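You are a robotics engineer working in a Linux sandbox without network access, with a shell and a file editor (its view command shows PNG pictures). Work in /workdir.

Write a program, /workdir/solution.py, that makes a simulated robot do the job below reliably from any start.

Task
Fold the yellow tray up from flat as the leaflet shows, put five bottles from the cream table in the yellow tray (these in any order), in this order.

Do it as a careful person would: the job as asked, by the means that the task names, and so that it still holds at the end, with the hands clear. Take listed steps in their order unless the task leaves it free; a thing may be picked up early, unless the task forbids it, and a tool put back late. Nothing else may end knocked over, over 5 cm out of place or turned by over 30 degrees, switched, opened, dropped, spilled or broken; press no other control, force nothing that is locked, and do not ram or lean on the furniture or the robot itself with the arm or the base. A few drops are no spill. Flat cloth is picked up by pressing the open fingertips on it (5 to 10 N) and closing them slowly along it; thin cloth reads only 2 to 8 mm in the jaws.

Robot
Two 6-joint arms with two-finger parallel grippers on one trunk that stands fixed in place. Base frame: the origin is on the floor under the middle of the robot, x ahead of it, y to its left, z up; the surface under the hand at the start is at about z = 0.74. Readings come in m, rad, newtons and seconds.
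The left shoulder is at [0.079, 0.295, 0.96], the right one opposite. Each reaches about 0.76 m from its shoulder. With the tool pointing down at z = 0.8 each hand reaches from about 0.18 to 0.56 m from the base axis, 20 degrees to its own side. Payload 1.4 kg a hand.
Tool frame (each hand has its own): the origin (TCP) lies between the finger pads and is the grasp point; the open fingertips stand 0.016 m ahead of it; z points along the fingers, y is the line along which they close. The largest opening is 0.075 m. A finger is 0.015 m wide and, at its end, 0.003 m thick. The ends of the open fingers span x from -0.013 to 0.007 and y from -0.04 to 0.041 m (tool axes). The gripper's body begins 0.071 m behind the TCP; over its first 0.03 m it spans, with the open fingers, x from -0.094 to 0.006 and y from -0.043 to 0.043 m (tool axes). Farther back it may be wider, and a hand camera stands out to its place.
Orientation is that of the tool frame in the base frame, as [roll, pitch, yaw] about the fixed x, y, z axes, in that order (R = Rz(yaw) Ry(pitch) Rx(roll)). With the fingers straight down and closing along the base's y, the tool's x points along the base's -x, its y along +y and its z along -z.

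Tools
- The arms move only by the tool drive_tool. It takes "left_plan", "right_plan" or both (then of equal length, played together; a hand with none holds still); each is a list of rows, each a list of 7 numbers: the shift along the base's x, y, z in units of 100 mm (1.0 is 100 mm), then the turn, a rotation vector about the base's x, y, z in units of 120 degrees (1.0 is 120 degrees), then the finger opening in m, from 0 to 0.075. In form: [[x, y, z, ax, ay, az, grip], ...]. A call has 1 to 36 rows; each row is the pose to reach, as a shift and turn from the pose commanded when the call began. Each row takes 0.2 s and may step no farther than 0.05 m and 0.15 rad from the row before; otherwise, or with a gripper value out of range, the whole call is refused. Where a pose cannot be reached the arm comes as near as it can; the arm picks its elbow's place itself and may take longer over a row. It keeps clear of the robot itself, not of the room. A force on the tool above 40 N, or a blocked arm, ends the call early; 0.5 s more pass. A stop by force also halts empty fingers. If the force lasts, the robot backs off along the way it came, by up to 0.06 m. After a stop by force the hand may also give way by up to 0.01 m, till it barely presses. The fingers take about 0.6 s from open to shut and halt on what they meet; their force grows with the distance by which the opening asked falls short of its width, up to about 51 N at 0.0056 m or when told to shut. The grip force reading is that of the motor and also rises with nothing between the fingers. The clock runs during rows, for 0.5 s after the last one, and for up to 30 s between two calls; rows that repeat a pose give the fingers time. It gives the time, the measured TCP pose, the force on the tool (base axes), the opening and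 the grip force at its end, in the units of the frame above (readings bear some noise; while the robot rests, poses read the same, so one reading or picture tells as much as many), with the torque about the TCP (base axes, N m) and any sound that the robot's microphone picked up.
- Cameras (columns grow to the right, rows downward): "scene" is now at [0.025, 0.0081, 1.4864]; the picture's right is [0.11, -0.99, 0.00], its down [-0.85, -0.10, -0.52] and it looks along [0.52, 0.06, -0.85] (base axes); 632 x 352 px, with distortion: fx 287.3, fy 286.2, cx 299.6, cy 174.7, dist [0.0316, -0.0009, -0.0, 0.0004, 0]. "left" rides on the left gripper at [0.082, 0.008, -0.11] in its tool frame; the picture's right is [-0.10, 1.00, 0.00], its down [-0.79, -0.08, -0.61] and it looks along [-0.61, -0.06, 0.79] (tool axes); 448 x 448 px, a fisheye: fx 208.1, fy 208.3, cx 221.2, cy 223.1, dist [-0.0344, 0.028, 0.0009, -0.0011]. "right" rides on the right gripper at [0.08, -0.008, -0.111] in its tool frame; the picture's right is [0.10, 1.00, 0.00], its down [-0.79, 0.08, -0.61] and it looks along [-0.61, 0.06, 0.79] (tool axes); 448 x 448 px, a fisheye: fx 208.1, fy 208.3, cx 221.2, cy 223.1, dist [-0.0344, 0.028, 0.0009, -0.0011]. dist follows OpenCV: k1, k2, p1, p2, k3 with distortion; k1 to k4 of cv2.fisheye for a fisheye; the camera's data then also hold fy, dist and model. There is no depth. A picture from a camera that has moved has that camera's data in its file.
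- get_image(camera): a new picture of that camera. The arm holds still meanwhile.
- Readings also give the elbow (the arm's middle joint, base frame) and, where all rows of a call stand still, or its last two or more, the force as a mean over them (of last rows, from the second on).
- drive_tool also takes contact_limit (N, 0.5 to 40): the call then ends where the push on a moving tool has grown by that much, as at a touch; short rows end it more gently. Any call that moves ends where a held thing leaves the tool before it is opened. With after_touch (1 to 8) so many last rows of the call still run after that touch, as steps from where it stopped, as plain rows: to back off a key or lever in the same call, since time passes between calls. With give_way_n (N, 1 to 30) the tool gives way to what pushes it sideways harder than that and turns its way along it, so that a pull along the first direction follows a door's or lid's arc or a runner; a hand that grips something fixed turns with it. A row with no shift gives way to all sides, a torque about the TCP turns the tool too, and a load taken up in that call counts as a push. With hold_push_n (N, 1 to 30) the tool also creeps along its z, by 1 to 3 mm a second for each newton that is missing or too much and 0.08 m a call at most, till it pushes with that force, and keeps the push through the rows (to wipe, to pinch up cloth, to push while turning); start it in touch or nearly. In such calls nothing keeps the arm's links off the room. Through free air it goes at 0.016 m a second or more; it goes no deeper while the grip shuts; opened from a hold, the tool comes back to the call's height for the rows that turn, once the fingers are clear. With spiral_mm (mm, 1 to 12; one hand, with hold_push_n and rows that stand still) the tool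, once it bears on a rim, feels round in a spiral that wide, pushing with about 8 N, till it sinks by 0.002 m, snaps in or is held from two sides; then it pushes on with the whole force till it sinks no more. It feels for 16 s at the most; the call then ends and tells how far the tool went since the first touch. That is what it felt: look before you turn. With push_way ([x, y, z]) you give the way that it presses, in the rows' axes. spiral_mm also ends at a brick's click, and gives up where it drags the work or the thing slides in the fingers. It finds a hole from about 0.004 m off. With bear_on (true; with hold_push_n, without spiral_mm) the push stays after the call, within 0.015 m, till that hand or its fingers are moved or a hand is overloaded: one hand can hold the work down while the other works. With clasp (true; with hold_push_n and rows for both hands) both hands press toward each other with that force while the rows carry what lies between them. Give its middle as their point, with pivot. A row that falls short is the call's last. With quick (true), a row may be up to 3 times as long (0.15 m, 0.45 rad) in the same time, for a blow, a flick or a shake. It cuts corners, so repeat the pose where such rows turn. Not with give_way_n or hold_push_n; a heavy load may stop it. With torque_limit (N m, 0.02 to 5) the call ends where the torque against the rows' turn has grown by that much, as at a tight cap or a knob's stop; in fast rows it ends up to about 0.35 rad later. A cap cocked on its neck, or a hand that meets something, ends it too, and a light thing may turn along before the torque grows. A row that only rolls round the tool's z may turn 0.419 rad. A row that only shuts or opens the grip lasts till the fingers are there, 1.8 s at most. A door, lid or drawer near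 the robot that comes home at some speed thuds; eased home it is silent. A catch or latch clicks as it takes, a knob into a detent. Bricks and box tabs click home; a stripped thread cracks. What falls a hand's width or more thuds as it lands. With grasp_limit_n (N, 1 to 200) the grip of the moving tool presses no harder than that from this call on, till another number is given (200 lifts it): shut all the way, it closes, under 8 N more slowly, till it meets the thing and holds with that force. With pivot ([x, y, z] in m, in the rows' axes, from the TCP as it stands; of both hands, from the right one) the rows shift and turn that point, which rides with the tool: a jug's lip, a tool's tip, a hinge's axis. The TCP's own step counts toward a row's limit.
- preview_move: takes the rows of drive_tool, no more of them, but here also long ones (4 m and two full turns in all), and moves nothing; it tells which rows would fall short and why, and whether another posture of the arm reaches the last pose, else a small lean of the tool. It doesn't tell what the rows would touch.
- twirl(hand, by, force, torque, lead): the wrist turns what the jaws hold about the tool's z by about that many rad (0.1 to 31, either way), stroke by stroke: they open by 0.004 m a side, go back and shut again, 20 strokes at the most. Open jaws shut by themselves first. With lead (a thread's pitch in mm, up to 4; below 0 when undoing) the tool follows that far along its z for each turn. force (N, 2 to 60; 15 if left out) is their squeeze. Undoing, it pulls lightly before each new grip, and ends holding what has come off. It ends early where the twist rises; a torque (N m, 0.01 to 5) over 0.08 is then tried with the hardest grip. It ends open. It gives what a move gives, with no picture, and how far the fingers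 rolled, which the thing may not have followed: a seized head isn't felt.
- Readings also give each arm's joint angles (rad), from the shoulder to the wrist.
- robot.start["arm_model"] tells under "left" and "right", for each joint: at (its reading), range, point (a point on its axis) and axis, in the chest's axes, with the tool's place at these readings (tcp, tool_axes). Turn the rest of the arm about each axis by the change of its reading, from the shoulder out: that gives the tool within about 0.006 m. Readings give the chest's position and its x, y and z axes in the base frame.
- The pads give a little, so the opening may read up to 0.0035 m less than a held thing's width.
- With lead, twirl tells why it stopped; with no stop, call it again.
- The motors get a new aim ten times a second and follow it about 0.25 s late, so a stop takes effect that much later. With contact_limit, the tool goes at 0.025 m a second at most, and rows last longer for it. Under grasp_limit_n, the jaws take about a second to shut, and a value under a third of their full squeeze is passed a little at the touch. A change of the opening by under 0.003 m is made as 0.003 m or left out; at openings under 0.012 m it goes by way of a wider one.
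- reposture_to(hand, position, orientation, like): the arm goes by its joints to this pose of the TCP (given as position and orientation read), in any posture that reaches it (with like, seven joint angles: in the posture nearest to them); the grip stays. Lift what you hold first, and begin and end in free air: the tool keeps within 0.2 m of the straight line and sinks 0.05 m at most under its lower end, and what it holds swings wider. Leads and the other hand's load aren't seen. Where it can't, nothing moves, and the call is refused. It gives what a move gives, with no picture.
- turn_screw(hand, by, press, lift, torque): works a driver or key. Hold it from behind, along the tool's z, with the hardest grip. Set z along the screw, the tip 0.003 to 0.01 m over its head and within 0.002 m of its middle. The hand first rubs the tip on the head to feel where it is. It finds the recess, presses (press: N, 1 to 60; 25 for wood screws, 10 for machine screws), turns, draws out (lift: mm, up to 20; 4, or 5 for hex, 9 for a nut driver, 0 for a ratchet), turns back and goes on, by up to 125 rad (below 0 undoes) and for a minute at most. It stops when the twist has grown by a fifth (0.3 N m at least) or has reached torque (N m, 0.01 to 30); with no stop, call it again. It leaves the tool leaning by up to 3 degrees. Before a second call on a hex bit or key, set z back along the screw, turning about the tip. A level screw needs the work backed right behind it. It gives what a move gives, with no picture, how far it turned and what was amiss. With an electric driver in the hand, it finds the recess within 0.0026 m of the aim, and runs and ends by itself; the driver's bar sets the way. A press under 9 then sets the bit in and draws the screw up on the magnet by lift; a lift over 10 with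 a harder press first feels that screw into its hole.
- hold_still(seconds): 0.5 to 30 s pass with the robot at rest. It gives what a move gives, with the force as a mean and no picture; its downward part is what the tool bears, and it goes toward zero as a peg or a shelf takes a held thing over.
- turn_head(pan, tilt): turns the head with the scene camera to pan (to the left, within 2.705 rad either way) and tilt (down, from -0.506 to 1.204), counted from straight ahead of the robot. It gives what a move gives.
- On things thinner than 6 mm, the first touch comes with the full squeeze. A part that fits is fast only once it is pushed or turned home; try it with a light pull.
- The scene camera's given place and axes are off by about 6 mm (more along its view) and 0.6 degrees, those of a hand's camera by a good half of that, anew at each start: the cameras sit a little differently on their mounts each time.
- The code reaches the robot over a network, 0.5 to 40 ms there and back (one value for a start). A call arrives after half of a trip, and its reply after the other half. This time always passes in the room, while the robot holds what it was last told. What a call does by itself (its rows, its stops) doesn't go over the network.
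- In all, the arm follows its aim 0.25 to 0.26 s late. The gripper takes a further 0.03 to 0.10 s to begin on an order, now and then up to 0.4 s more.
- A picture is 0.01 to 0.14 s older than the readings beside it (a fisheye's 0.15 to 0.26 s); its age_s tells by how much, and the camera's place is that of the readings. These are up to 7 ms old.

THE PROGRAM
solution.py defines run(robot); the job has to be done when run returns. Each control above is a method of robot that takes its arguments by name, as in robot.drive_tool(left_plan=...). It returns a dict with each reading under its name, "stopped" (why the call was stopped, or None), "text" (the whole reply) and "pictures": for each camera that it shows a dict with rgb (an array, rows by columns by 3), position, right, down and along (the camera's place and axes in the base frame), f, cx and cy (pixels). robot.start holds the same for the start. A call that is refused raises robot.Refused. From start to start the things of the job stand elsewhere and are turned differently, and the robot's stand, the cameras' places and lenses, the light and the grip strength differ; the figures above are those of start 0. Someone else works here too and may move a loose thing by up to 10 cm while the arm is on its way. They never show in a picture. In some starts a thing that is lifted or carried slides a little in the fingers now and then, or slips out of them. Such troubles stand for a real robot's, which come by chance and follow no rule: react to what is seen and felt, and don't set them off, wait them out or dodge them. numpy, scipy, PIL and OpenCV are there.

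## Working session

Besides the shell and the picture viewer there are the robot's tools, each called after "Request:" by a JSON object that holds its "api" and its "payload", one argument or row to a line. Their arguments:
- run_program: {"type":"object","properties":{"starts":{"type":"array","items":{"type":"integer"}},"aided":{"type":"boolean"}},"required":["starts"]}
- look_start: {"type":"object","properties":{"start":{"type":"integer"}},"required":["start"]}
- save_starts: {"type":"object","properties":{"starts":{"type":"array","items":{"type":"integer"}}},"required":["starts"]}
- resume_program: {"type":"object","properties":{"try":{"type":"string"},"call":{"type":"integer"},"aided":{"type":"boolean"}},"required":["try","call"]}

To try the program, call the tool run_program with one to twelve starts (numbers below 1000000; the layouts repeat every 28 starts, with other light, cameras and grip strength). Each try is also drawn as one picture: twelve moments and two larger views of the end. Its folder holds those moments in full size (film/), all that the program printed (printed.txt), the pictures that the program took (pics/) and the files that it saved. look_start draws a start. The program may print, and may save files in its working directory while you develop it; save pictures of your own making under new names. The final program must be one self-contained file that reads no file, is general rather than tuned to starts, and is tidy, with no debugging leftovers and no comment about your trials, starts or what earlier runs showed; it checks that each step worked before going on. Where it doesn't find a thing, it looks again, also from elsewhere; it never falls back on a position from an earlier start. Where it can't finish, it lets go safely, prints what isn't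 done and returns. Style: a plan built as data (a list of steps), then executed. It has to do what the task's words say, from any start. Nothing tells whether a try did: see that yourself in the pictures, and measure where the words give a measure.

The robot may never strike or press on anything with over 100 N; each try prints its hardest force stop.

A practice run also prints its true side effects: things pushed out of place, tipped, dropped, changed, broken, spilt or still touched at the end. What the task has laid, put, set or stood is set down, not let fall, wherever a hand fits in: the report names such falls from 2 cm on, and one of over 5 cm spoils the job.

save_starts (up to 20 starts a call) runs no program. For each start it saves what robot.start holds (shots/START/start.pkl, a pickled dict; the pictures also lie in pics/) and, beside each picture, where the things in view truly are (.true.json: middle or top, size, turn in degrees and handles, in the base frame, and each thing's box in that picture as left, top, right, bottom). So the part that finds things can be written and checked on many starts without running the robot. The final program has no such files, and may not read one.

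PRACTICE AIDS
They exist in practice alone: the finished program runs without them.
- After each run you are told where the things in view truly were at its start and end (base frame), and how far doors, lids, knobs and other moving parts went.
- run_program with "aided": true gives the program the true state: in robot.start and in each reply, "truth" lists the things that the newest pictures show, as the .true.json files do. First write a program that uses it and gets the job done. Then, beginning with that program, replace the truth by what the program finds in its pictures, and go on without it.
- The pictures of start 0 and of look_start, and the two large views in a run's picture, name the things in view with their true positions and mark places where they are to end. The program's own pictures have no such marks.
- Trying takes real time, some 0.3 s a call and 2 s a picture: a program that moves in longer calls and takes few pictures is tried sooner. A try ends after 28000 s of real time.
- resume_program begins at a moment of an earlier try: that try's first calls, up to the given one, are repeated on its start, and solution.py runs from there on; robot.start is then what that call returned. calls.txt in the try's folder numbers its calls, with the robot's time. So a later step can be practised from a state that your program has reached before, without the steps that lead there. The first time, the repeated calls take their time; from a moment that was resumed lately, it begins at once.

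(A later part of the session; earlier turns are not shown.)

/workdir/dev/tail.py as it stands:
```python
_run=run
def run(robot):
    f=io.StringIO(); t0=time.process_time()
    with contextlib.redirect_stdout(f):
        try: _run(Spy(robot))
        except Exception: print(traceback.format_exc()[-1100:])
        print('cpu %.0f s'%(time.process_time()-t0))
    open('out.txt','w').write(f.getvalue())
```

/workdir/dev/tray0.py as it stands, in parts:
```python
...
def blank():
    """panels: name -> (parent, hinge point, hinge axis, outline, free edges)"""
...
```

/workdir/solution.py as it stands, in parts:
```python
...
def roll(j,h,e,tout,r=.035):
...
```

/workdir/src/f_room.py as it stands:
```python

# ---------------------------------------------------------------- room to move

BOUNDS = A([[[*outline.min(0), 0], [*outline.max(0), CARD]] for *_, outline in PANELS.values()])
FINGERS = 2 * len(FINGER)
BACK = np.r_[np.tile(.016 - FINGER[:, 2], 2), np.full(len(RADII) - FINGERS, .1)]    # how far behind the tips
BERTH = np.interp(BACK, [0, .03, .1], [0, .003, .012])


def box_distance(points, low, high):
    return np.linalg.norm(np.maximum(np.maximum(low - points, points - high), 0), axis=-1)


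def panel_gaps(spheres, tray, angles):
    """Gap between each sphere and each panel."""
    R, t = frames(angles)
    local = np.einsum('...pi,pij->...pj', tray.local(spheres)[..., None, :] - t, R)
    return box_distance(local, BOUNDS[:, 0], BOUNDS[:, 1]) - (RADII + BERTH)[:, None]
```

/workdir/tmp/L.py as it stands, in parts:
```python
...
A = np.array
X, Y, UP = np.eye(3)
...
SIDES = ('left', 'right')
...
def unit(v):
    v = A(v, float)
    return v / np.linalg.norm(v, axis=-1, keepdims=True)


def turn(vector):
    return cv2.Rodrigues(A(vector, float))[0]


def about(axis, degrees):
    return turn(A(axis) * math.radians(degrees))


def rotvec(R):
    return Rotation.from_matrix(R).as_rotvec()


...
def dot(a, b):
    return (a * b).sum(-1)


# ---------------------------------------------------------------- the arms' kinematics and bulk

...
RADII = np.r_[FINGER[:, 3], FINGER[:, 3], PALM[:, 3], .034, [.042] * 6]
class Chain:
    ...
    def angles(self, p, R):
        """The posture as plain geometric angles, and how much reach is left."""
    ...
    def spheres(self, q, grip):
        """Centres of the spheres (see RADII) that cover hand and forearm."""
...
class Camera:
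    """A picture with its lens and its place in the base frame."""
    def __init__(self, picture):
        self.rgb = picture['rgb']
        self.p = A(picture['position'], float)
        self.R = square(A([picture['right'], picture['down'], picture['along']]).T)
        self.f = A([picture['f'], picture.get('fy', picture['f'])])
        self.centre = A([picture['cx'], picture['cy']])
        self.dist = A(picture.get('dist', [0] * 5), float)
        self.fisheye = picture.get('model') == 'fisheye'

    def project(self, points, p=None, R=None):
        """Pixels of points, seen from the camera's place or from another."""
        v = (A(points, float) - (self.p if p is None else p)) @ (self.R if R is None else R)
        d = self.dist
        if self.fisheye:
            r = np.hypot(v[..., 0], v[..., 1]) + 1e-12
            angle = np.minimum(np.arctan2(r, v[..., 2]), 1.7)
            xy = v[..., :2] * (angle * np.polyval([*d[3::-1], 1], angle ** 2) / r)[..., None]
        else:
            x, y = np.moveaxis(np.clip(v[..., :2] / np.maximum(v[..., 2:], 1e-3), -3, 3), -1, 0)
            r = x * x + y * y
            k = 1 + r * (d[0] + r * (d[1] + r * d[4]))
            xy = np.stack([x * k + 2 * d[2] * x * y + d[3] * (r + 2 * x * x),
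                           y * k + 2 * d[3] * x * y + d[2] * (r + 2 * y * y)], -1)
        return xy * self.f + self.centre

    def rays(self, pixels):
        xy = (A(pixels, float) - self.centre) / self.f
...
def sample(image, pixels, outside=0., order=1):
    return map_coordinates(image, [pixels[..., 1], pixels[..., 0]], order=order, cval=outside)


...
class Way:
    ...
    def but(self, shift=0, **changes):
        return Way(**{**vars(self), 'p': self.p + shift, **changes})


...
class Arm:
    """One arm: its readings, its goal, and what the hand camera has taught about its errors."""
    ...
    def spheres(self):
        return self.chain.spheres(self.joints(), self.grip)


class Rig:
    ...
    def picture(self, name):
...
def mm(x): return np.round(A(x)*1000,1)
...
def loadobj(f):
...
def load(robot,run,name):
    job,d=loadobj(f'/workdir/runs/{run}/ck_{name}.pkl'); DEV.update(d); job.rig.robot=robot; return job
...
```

```bash
cd /workdir && mkdir -p old && cp -r src old/src_v1 && cp tmp/L.py old/L1.py && cat > src/e_tray.py <<'E'

# ---------------------------------------------------------------- the tray's pattern
# Tray frame: origin under the floor's middle, x across (away from the robot), y along (to the left).
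# s = -1 or 1 names the near or far long wall, e = -1 or 1 the right or left end.

CARD = .003
HALF_WIDTH, HALF_LENGTH = .069, .113        # the floor, to its creases
WALL, EAR_ROOT, EAR, OUTER, TOP, INNER = .0483, .110, .066, .0485, .0065, .047
FLAP = OUTER + TOP + INNER


def pattern():
    """Each panel's parent, hinge point, hinge axis and outline in the flat blank."""
    w, n, z = HALF_WIDTH, HALF_LENGTH, CARD / 2
    ridge, lip = n + OUTER, n + OUTER + TOP
    panels = {'floor': (None, None, None, A([(w, -n), (w, n), (-w, n), (-w, -n)]))}
    for s in (1, -1):
        outline = A([(w, -.1115), (w + WALL, -.1115), (w + WALL, .1115), (w, .1115)])
        panels['wall', s] = 'floor', A([s * w, 0, z]), -s * Y, outline * [s, 1]
        for e in (1, -1):
            outline = A([(.1155, .110), (.113, .150), (.0997, .176), (.0765, .176), (.0727, .172), (.0727, .110)])
            panels['ear', s, e] = ('wall', s), A([0, e * EAR_ROOT, z]), e * X, outline * [s, e]
    for e in (1, -1):
        for name, parent, y0, y1, x0, x1 in (('outer', 'floor', n, ridge, .0705, .0705),
                                             ('top', ('outer', e), ridge, lip, .067, .067),
                                             ('inner', ('top', e), lip, lip + INNER, .0667, .0638)):
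            panels[name, e] = parent, A([0, e * y0, z]), e * X, A([(x0, y0), (x1, y1), (-x1, y1), (-x0, y0)]) * [1, e]
    return panels


def hangs_on(name, hinge):
    return name == hinge or (name != 'floor' and hangs_on(PANELS[name][0], hinge))


PANELS = pattern()
NAMES = list(PANELS)
HINGES = NAMES[1:]
MOVES = {hinge: A([hangs_on(name, hinge) for name in NAMES]) for hinge in HINGES}
BOUNDS = A([[[*outline.min(0), 0], [*outline.max(0), CARD]] for *_, outline in PANELS.values()])


def rim():
    """Points along the cut edges, creases and slots: place, outward direction, panel, whether cut."""
    cut = {'wall': (1,), 'ear': (0, 1, 2, 4), 'outer': (0, 2), 'top': (), 'inner': (0, 1, 2)}
    bent = {'wall': (3,), 'ear': (5,), 'outer': (1, 3), 'top': (), 'inner': (3,)}
    rows = []
    for index, name in enumerate(HINGES, 1):
        outline = PANELS[name][3]
        for edge in cut[name[0]] + bent[name[0]]:
            a, b = outline[edge], outline[(edge + 1) % len(outline)]
            out = unit([b[1] - a[1], a[0] - b[0]])
            out *= np.sign(out @ (a - outline.mean(0)))
            count = max(2, round(np.linalg.norm(b - a) / .007))
            for f in (np.arange(count) + .7) / (count + .4):
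                p = a + (b - a) * f
                on_tab = name[0] == 'inner' and edge == 1 and .021 < abs(p[0]) < .052
                if not on_tab:
                    rows.append(([*p, 0], [*out, 0], index, edge in cut[name[0]]))
    for s, e, x in itertools.product((1, -1), (1, -1), (.027, .036, .046)):
        rows.append(([s * x, e * .1045, 0], e * Y, 0, True))
    return [A(column) for column in zip(*rows)]


RIM = rim()


class Tray:
    """Where the tray is and how far each crease is folded (degrees)."""

    def __init__(self, centre, yaw, angles=None):
        self.centre, self.yaw = A(centre, float), yaw
        self.angles = {**dict.fromkeys(HINGES, 0.), **(angles or {})}

    @property
    def T(self):
        return about(UP, self.yaw)

    def folded(self, angles):
        return Tray(self.centre, self.yaw, {**self.angles, **angles})

    def at(self, p):
        return self.centre + A(p, float) @ self.T.T

    def local(self, p):
        return (p - self.centre) @ self.T

    def place(self, ways):
        """Waypoints given in the tray frame, in the base frame."""
        T = self.T
        return [way.but(p=self.centre + T @ way.p, R=T @ way.R, force=T @ way.force) for way in ways]

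    def frames(self):
        """Axes and origins of all panels in the base frame."""
        out = {'floor': (self.T, self.centre)}
        for name in HINGES:
            parent, point, axis, _ = PANELS[name]
            (R, t), bend = out[parent], about(axis, self.angles[name])
            out[name] = R @ bend, t + R @ (point - bend @ point)
        return A([R for R, _ in out.values()]), A([t for _, t in out.values()])

    def outlines(self):
        """Each panel's corners in the base frame."""
        return [np.c_[outline, np.full(len(outline), CARD / 2)] @ R.T + t
                for (*_, outline), R, t in zip(PANELS.values(), *self.frames())]

    def distances(self, points):
        """From each point to each panel."""
        R, t = self.frames()
        return box_distance(np.einsum('...pi,pij->...pj', points[..., None, :] - t, R), BOUNDS[:, 0], BOUNDS[:, 1])


def cast(frames, eye, rays):
    """Distance along each ray to the first panel that it meets."""
    nearest = np.full(len(rays), np.inf)
    for (*_, outline), R, t in zip(PANELS.values(), *frames):
        o, d = (eye - t) @ R, rays @ R
        reach = (CARD * (o[2] > CARD / 2) - o[2]) / np.where(abs(d[:, 2]) < 1e-9, 1e-9, d[:, 2])
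        rel = (o[:2] + d[:, :2] * reach[:, None])[:, None] - outline
        edge = np.roll(outline, -1, 0) - outline
        turns = edge[:, 0] * rel[..., 1] - edge[:, 1] * rel[..., 0]
        hit = (reach > 0) & ((turns >= 0).all(1) | (turns <= 0).all(1))
        nearest[hit] = np.minimum(nearest, reach)[hit]
    return nearest

E
cat >> src/a_math.py <<'E'
def box_distance(points, low, high):
    return np.linalg.norm(np.maximum(np.maximum(low - points, points - high), 0), axis=-1)

E
python3 - <<'E'
s=open('/workdir/src/a_math.py').read()
s=s.replace("    return (a * b).sum(-1)\n\ndef box","    return (a * b).sum(-1)\n\n\ndef box")
open('/workdir/src/a_math.py','w').write(s)
s=open('/workdir/src/c_cam.py').read()
s=s.replace("""        self.fisheye = picture.get('model') == 'fisheye'
""","""        self.fisheye = picture.get('model') == 'fisheye'
        self.doubt = A([.002] * 3 + [.003] * 3)         # of its place (m) and axes (rad)
        self.read_colours()

    def read_colours(self):
        \"\"\"Maps of how yellow each pixel is, whether it is card, and whether the robot hides the scene there.\"\"\"
        smooth = cv2.GaussianBlur(self.rgb.astype(np.float32), (0, 0), .6)
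        light = smooth[..., :2].mean(2)
        self.yellow = light - smooth[..., 2]
        self.card = np.clip((self.yellow / (light + 8) - .38) / .15, 0, 1) * (smooth[..., 1] > .55 * smooth[..., 0])
        dark = ((smooth.max(2) < 95) & (self.yellow < 14)).astype(np.uint8)
        self.hidden = cv2.dilate(cv2.morphologyEx(dark, cv2.MORPH_OPEN, np.ones((7, 7), np.uint8)), np.ones((5, 5), np.uint8))

    def hide(self, centres, radii):
        distances = np.linalg.norm(centres - self.p, axis=1)
        ahead = (centres - self.p) @ self.R[:, 2] > .15 * distances
        for pixel, radius in zip(self.project(centres[ahead]), (self.f[0] * radii / distances)[ahead]):
            cv2.circle(self.hidden, tuple(int(c) for c in pixel), int(radius + 2), 1, -1)
""")
open('/workdir/src/c_cam.py','w').write(s)
E
rm src/f_room.py
cat > src/f_sight.py <<'E'

# ---------------------------------------------------------------- seeing the tray

class Edges:
    """The rim points that a camera should see, and the nearest edge of the card across each in its picture."""

    def __init__(self, camera, frames, radius, panels=None):
        keep = slice(None) if panels is None else panels[RIM[2]]
        points, out, panel, cut = (column[keep] for column in RIM)
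        R, t, eye = frames[0][panel], frames[1][panel], camera.p
        normal, out = R[:, :, 2], (R @ out[..., None])[..., 0]
        points = (R @ (points + np.outer(dot(eye - t, normal) > CARD / 2, CARD * UP))[..., None])[..., 0] + t
        distance, ray, inside = np.linalg.norm(points - eye, axis=1), unit(points - eye), points - out * .002 - eye
        behind, before = np.split(cast(frames, eye, unit(np.r_[points + out * .003 - eye, inside])), 2)
        outline, face = np.isinf(behind), -dot(ray, out) * CARD / distance * camera.f[0]
        pixels = camera.project(points)
        seen = ((before > np.linalg.norm(inside, axis=1) - .002) & (abs(dot(ray, normal)) > .15)
                & (outline | (cut & (face > 1.5)) | (panel == 0)) & (sample(camera.hidden, pixels, 1, 0) == 0))
        self.points, self.panel, self.cut, self.outline, pixels, out, normal = (
            column[seen] for column in (points, panel, cut, outline, pixels, out, normal))
        slopes = (camera.project(self.points[:, None] + 1e-4 * np.eye(3)) - pixels[:, None]) / 1e-4
        along = unit((np.cross(normal, out)[:, None] @ slopes)[:, 0] + 1e-9)
        across = along[:, ::-1] * [1, -1]
        across *= np.sign(dot(across, (out[:, None] @ slopes)[:, 0]))[:, None]
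        self.slope = (slopes @ across[..., None])[..., 0]
        steps = np.arange(-radius - 3, radius + 3.01, .5)
        line = pixels[:, None] + across[:, None] * steps[:, None]
        value = sum(sample(camera.yellow, line + along[:, None] * k) for k in (-1.5, 0, 1.5)) / 3
        card, hidden = sample(camera.card, line), sample(camera.hidden, line, 1, 0)
        drop, where, row = value[:, :-4] - value[:, 4:], steps[2:-2], np.arange(len(pixels))
        share = drop / (value[:, :-4] + 25) * card[:, :-4] * (1 - hidden[:, 4:])
        best = np.argmax((np.minimum(share, .3 + .2 * share) * (1 - .3 * abs(where) / radius))[:, 4:-4], 1) + 4
        near = best[:, None] + np.arange(-3, 4)
        weight = np.maximum(drop[row[:, None], near] - .4 * drop[row, best][:, None], 0)
        self.off = dot(weight, where[near]) / (weight.sum(1) + 1e-6)
        bare = card[row, np.minimum(best + 8, len(steps) - 1)] < .7
        self.found = (share[row, best] > .15) & (bare | ~self.outline)
        self.pixels, self.across = pixels, across
        self.missing = ((card + hidden)[:, :len(steps) // 2].max(1) < .5)
        self.surplus = self.outline & (card[:, len(steps) // 2:].min(1) > .7)

    def score(self):
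        """How well the picture bears the rim out."""
        return (self.found * np.where(self.outline, 1, .6) * np.where(self.cut, 1, .4)).sum() - 2 * self.missing.sum() - self.surplus.sum()


def track(tray, cameras, free=(), radii=(12, 8, 6, 4, 3, 3)):
    """Shift the tray, bend the free creases and nudge the cameras until the rim lies on the pictures' edges.

    Gives, for each camera, how many rim points it should see and how many agree."""
    first = 3 + len(free)
    doubt = np.r_[.01, .01, .05, [.2] * len(free), np.concatenate([camera.doubt for camera in cameras])]
    total = np.zeros(len(doubt))
    for radius in radii:
        frames, rows, offs, trust = tray.frames(), [], [], []
        edges = [Edges(camera, frames, radius * (1 if camera.fisheye else .6)) for camera in cameras]
        for k, (camera, edge) in enumerate(zip(cameras, edges)):
            p, g, panel = edge.points[edge.found], edge.slope[edge.found], edge.panel[edge.found]
            J = np.zeros((len(p), len(doubt)))
            J[:, :3] = np.c_[g[:, :2], np.cross(p - tray.centre, g)[:, 2]]
            for i, hinge in enumerate(free, 3):
                (_, point, axis, _), (R, t) = PANELS[hinge], (part[NAMES.index(hinge)] for part in frames)
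                J[:, i] = np.cross(p - R @ point - t, g) @ R @ axis * MOVES[hinge][panel]
            J[:, first + 6 * k:][:, :6] = -np.c_[g, np.cross(p - camera.p, g)]
            rows.append(J)
            offs.append(edge.off[edge.found])
            trust.append((np.where(edge.cut, 1, .15) * np.where(edge.outline, 1, .4))[edge.found])
        J, off, trust, step = np.concatenate(rows), np.concatenate(offs), np.concatenate(trust), 0 * total
        for spread in radius * A([.8, .5, .3, .2]):
            weight = trust / (spread ** 2 + (off - J @ step) ** 2) * .5
            step = np.linalg.solve(J.T * weight @ J + np.diag(doubt ** -2.), J.T * weight @ off - total / doubt ** 2)
        total += step
        tray.centre, tray.yaw = tray.centre + [*step[:2], 0], tray.yaw + math.degrees(step[2])
        for hinge, bend in zip(free, step[3:]):
            tray.angles[hinge] += math.degrees(bend)
        for camera, nudge in zip(cameras, step[first:].reshape(-1, 6)):
            camera.p, camera.R = camera.p + nudge[:3], turn(nudge[3:]) @ camera.R
    return A([(len(edge.off), (edge.found & (abs(edge.off) < 1.5)).sum()) for edge in edges])


def guess(tray, cameras, shapes):
    """Take on whichever of the shapes (sets of crease angles) the pictures bear out best."""
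    panels = np.any([MOVES[hinge] for hinge in shapes[0]], 0)
    scores = [sum(Edges(camera, frames, 3 if camera.fisheye else 1.5, panels).score() for camera in cameras)
              for frames in (tray.folded(shape).frames() for shape in shapes)]
    tray.angles.update(shapes[np.argmax(np.convolve(scores, [.3, 1, .3], 'same'))])


class Map:
    """A grid over the table's plane, rows along x and columns along y."""

    def __init__(self, low, high, z, cell):
        self.low, self.cell = A(low, float), cell
        self.x, self.y = (np.arange(a, b, cell) for a, b in zip(low, high))
        self.points = np.stack(np.broadcast_arrays(self.x[:, None], self.y, z), -1)

    def draw(self, polygons):
        image = np.zeros(self.points.shape[:2], np.uint8)
        for corners in polygons:
            cv2.fillConvexPoly(image, np.round((corners[:, :2] - self.low) / self.cell * 16).astype(np.int32)[:, ::-1], 1, shift=4)
        return image


def locate(tray, camera, yaws):
    """Search the whole table for the tray, in the shape that it is thought to have."""
    z, cell, half = tray.centre[2], .004, .28
    table, patch = Map([-.1, -.6], [1.1, .8], z, cell), Map(tray.centre[:2] - half, tray.centre[:2] + half, z, cell)
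    pixels = camera.project(table.points)
    card = ((2 * sample(camera.card, pixels) - 1) * (1 - sample(camera.hidden, pixels, 1, 0))).astype(np.float32)
    matches = []
    for yaw in yaws:
        shadow = patch.draw([camera.p + (corners - camera.p) * (z - camera.p[2]) / (corners[:, 2:] - camera.p[2])
                             for corners in Tray(tray.centre, yaw, tray.angles).outlines()])
        template = 2 * shadow.astype(np.float32) - cv2.dilate(shadow, np.ones((9, 9), np.uint8))
        _, score, _, (column, row) = cv2.minMaxLoc(cv2.matchTemplate(card, template, cv2.TM_CCORR))
        matches.append((score / abs(template).sum(), yaw, table.points[row, column] + [half, half, 0]))
    score, tray.yaw, tray.centre = max(matches, key=lambda match: match[0])
    return score

E
cat > dev/t1.py <<'E'
import glob,sys,os,time
exec(open('/workdir/tmp/L.py').read())
def overlay(cam,tray,r=3):
    im=cam.rgb[:,:,::-1].copy(); im[cam.hidden>0]//=2; k=1
    if not cam.fisheye:
        c=cam.project(tray.centre).astype(int); x0,y0=c-[75,75]; im=cv2.resize(im[y0:y0+150,x0:x0+150],(448,448),interpolation=cv2.INTER_CUBIC); k=448/150; o=A([x0,y0])-.5+.5/k
    else: o=0
    e=Edges(cam,tray.frames(),r)
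    for p,f,off in zip(e.pixels,e.found,e.off): cv2.circle(im,tuple(((p-o)*k*16).astype(int).tolist()),20,(255,0,0) if f and abs(off)<1.5 else (0,0,255),-1,shift=4)
    return im
def sheet(ims,cols=3,sc=1):
    while len(ims)%cols: ims.append(ims[0]*0)
    im=np.vstack([np.hstack(ims[i:i+cols]) for i in range(0,len(ims),cols)]); cv2.imwrite('/workdir/tmp/m.png',cv2.resize(im,None,fx=sc,fy=sc,interpolation=cv2.INTER_AREA))
if __name__=='__main__':
    ims=[]; rng=np.random.default_rng(0)
    for f in sorted(glob.glob('/workdir/runs/05[4-9]*/x_*.pkl')+glob.glob('/workdir/runs/06[23]*/x_*.pkl')):
        d=loadobj(f); cam=d['cam']; cam.read_colours(); cam.doubt=A([.003]*3+[.012]*3) if cam.fisheye else A([.006]*3+[.01]*3)
        if not cam.fisheye: continue
        t=d['all']['']; tr=d['truth']; T=Tray([*t['centre'][:2],.74],t['yaw']%180-90,tr); free=[h for h in HINGES if abs(tr[h])>5]
        tray=Tray(T.centre+[*rng.normal(0,.004,2),0],T.yaw+rng.normal(0,1.5),{h:tr[h]+rng.normal(0,5) for h in free}); p0,R0=cam.p,cam.R; t0=time.time()
        n=track(tray,[cam],free)
        print(f[14:17],f.split('x_')[1][:-4].ljust(9),n[0],'pose',mm(T.local(tray.centre))[:2],'%.1f'%(tray.yaw-T.yaw),'cam',mm(cam.p-p0),mm(rotvec(cam.R@R0.T)),'ang',[round(tray.angles[h]-tr[h]) for h in free],'%.2f'%(time.time()-t0))
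        ims.append(overlay(cam,tray))
    sheet(ims[:1]+ims[3:4]+ims[-14:-4],4,.8)
E
cat > mk3.sh <<'E'
#!/bin/bash
cd /workdir; cat src/*.py dev/h.py "$@" dev/tail.py > solution.py; cat src/*.py dev/h.py > tmp/L.py; python3 -m py_compile solution.py
E
cat src/*.py dev/h.py > tmp/L.py; python3 dev/t1.py
```

```text
054 rel       [100  96] pose [-6.9  1.1] 0.5 cam [0.7 0.  0. ] [-12.4  -3.4   0.9] ang [0] 0.04
054 wa1       [91 81] pose [-5.1  2.8] -0.1 cam [ 0.3 -0.1 -0.5] [1.8 4.1 2.3] ang [2, -1] 0.04
054 wp1       [87 52] pose [-6.4  1.9] 0.7 cam [ 0.1 -0.3  1.3] [-5.7  6.4 -0.2] ang [-12, -1] 0.04
055 earpinch  [165 120] pose [-5.3  1.1] 0.5 cam [ 0.  -0.2 -2.8] [10.3  8.2 -2.2] ang [-5, 2] 0.05
055 eartop    [140 138] pose [-6.6  2.3] 0.9 cam [ 1.  -0.1 -0.5] [-7.3 -8.6  3.2] ang [-2, -1, 5] 0.04
055 rel       [168 156] pose [-5.6  4.3] 0.7 cam [ 0.6 -0.5 -0.6] [  0.3 -10.6  -2.3] ang [-1, -2, 1] 0.04
055 wa-1      [129 106] pose [-0.6  1.3] 0.0 cam [ 0.  -0.2  0.8] [ 1.7 -5.8  0.7] ang [-1, -1, 1] 0.04
056 ear11     [112 100] pose [-4.2  1.8] 0.8 cam [0.4 0.2 0.7] [-9.  -1.5  1.7] ang [0, 1, -1, 1] 0.04
056 earp11    [48 45] pose [-3.8  2.7] 0.2 cam [ 0.5 -0.2 -0.8] [ 0.2 -2.7  2.4] ang [10, 9, -1, 2] 0.04
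056 wa-1      [137 108] pose [-0.4 -0.1] -0.0 cam [-0.4  0.   0.3] [-2.6 -3.8  2.3] ang [-3, -1, 1] 0.04
056 wp-1      [95 62] pose [-1.7 -0.6] 0.1 cam [ 0.4 -0.3  1.9] [ 1.  -6.9 -2.3] ang [2, -6, 9] 0.04
057 ear-11    [123 109] pose [-6.1  5.3] 0.7 cam [ 0.5 -0.2  0.8] [-0.7 -2.6  0.2] ang [1, -1, -1, -3] 0.04
057 ear11     [113 100] pose [-4.9  2.4] 0.8 cam [0.5 0.2 1.4] [-9.7 -0.8  1.1] ang [0, 1, -1, 1] 0.04
057 earp-11   [131 102] pose [-4.9  3.9] 0.0 cam [ 0.9 -0.2 -0.5] [9.3 1.7 4.9] ang [-1, -1, -1, -1] 0.04
057 earp11    [51 47] pose [-5.3  4.6] 0.0 cam [ 0.1 -0.  -0.5] [ 1.3 -0.5  0.9] ang [6, -4, -1, 1] 0.04
058 flap      [122 113] pose [-4.2  2. ] 0.8 cam [ 1.  -0.2  1. ] [-5.  -3.8  0.3] ang [-1, -2, -1, -2] 0.04
058 h180      [96 91] pose [-6.2  2.9] 0.1 cam [ 0.1 -0.6 -0.6] [ 1.6  4.6 -0.5] ang [-1, -1, -5, 4] 0.04
058 h230      [135 119] pose [-5.8  1. ] 1.0 cam [ 0.1 -0.2 -2.7] [ 6.6  7.  -0.4] ang [-1, 2, -1, 1] 0.04
059 flap      [136 124] pose [-4.8  3.4] 0.5 cam [ 0.5 -0.1  1.1] [-5.3 -1.5  1.7] ang [-1, -2, -1, -3] 0.04
059 under     [127  65] pose [4.8 3.3] -0.8 cam [ 0.1 -0.1  2.6] [  5.4 -14.6   1.9] ang [3, -7, -2, -4] 0.04
062 flap      [140 113] pose [-6.2  3.5] 1.1 cam [ 0.1 -0.   1.1] [ 0.1 -5.6 -1.7] ang [-2, -1, 0, 0, 2] 0.04
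062 h180      [60 57] pose [-5.2  4. ] 0.5 cam [ 0.5  0.2 -0.2] [1.5 0.8 2.6] ang [2, -12, 0, 2, 0, 0, 0] 0.04
062 h230      [79 67] pose [-5.1  2.8] 0.7 cam [ 0.6 -0.2  0.2] [11.2  4.9 -3.3] ang [8, -4, 0, -1, -3, -1, -1] 0.04
062 under     [144  74] pose [ 8.3 -5.5] -1.3 cam [-0.9 -0.3  3.6] [  7.9 -16.   -1.9] ang [3, 2, -17, 2, -9, 5, 5] 0.05
063 h180      [68 64] pose [-4.1  4.6] 0.6 cam [ 1.1 -0.3  0.9] [10.6  1.7  0.2] ang [1, 8, 0, 5, 0, 5, 2] 0.05
063 h230      [73 62] pose [-4.1  2.2] 0.7 cam [ 0.6 -0.1 -0.2] [ 8.2  2.8 -2.4] ang [7, -10, -1, -1, -8, 5, 0] 0.04
063 latched   [66 54] pose [-11.3  12. ] 0.4 cam [ 1.1 -0.5 -1.7] [ 6.7  3.6 -0.8] ang [7, 2, -2, -10, -7, 5, 0] 0.04
063 sq        [75 68] pose [-7.1  4.7] 0.3 cam [ 0.6  0.4 -0.8] [11.  -3.3 -0.6] ang [7, -2, -1, -3, -3, -8, 4] 0.04
```

View /workdir/tmp/m.png

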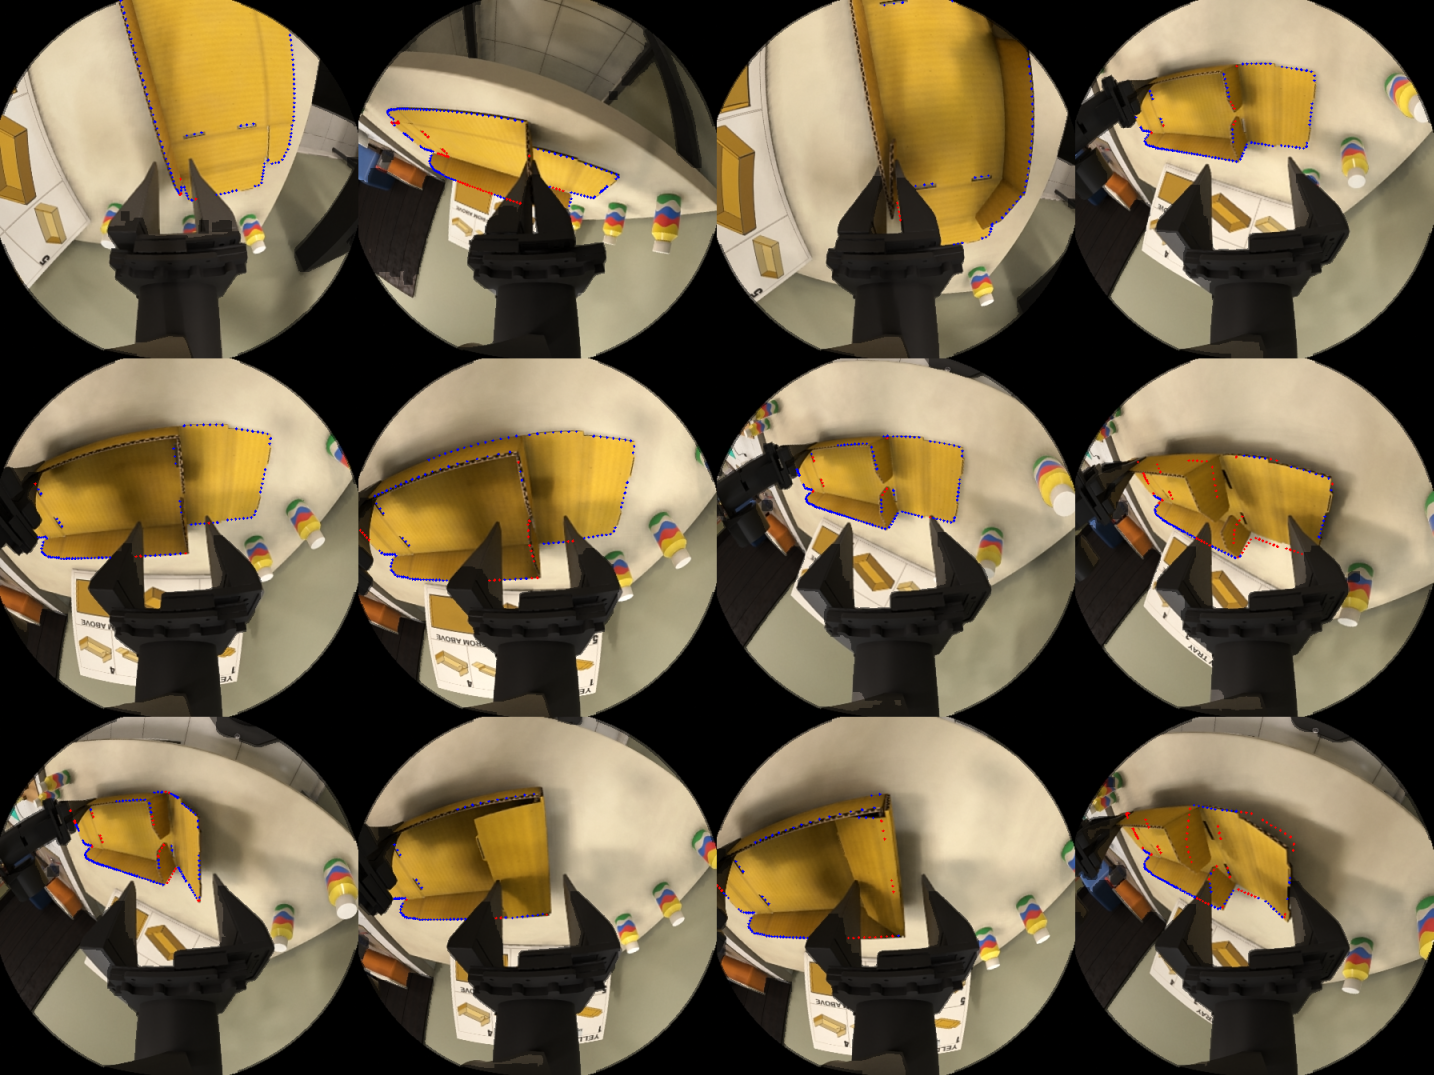

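```bash
cd /workdir && sed -i "s/'outer': (1, 3), 'top': (), 'inner': (3,)}/'outer': (1, 3), 'top': (1, 3), 'inner': (3,)}/" src/e_tray.py && cat src/*.py dev/h.py > tmp/L.py && cat > dev/t2.py <<'E'
import sys,pickle,json,glob
exec(open('/workdir/tmp/L.py').read())
def lay(n):
    st=pickle.load(open(f'/workdir/shots/{n}/start.pkl','rb')); th={}
    for f in glob.glob(f'/workdir/shots/{n}/pics/*.true.json'):
        d=json.load(open(f)); d=d if isinstance(d,list) else d['things']
        for t in d: th[(t['name'],tuple(np.round(t['centre'],2)) if t['name']=='bottle' else 0)]=t
    t=th['yellow tray',0]; tray=Tray([*t['centre'][:2],.74],t['yaw']%180-90)
    return st,tray,A([t['centre'] for k,t in th.items() if k[0]=='bottle']),th
def scene(st):
    cam=Camera(st['pictures']['scene']); cam.doubt=A([.006]*3+[.01]*3)
    for h in SIDES: cam.hide(Arm(h,st).spheres(),RADII*1.25)
    return cam
def tile(ims,cols,sc=1):
    while len(ims)%cols: ims.append(ims[0]*0)
    im=np.vstack([np.hstack(ims[i:i+cols]) for i in range(0,len(ims),cols)]); cv2.imwrite('/workdir/tmp/m.png',cv2.resize(im,None,fx=sc,fy=sc,interpolation=cv2.INTER_AREA))
if __name__=='__main__':
    ims=[]
    for n in range(28):
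        st,T,b,th=lay(n); cam=scene(st); tray=Tray([.45,.1,.74],0); sc=locate(tray,cam,range(-88,90,4)); k=track(tray,[cam])
        print(n,'%.2f'%sc,mm(tray.centre-T.centre)[:2],round(tray.yaw-T.yaw,1),k[0],end=' | ')
        if n%3: continue
        m=Map(tray.centre[:2]-[.3,.5],tray.centre[:2]+[.45,.5],.74,.004); px=cam.project(m.points)
        rgb=np.stack([sample(cv2.GaussianBlur(cam.rgb[...,i].astype(np.float32),(0,0),.8),px) for i in range(3)],-1)+4; hid=sample(cam.hidden,px,1,0)>0
        bl=m.draw(tray.outlines()); ring=(cv2.dilate(bl,np.ones((19,19),np.uint8))>cv2.dilate(bl,np.ones((7,7),np.uint8)))&~hid
        L=np.log(rgb); L-=np.median(L[ring],0); 
        a=np.clip(rgb,0,255).astype(np.uint8)[...,::-1].copy(); a[hid]//=2
        c=np.stack([128+(L[...,2]-L[...,1])*600,128+L[...,1]*100,128+(L[...,0]-L[...,1])*1200],-1)
        ims+= [a[::-1,::-1],np.clip(c,0,255).astype(np.uint8)[::-1,::-1]]
    tile(ims,4,1.3)
E
python3 dev/t2.py
```

```text
0 0.65 [12.   5.1] 0.3 [109 108] | 1 0.94 [-3.1  8.2] 0.4 [180 178] | 2 0.59 [-0.5  1.2] -0.5 [105 101] | 3 0.59 [-5.3  8.8] 0.0 [104 102] | 4 0.60 [7.  1.8] -0.7 [112 104] | 5 0.57 [ 7.1 -5.3] -0.2 [104  99] | 6 0.64 [3.5 8.2] -0.3 [102  98] | 7 0.64 [-3.9 -1.8] 0.5 [129 124] | 8 0.72 [2.9 4.5] 0.2 [131 128] | 9 0.60 [ 7.4 -0.1] -0.1 [116 114] | 10 0.72 [-1.6  2.3] 0.3 [131 125] | 11 0.46 [-3.3 -2.2] 0.7 [94 89] | 12 0.55 [ -3.1 -17.6] -0.9 [104 101] | 13 0.60 [0.9 8.4] 0.8 [111 105] | 14 0.48 [2.7 2.6] 0.0 [93 87] | 15 0.58 [4.1 5.6] -0.3 [110 108] | 16 0.64 [8.9 5.9] -0.3 [118 113] | 17 0.84 [ 4.2 -2.1] 0.0 [156 153] | 18 0.57 [4.1 0.1] 0.6 [101  98] | 19 0.66 [7.6 2.2] -0.1 [115 113] | 20 0.52 [ 0.8 19.2] -0.2 [86 83] | 21 0.51 [-7.  -2.1] -0.2 [90 89] | 22 0.52 [1.  3.4] 0.4 [107 102] | 23 0.64 [11.  -6.4] -0.3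 [97 92] | 24 0.52 [ 3.4 -4.1] -0.5 [89 86] | 25 0.91 [-0.8  3.5] -0.4 [179 173] | 26 0.43 [ 0.2 -0.9] -0.1 [64 64] | 27 0.64 [ 9.  11.7] -0.2 [124 119] | 
```

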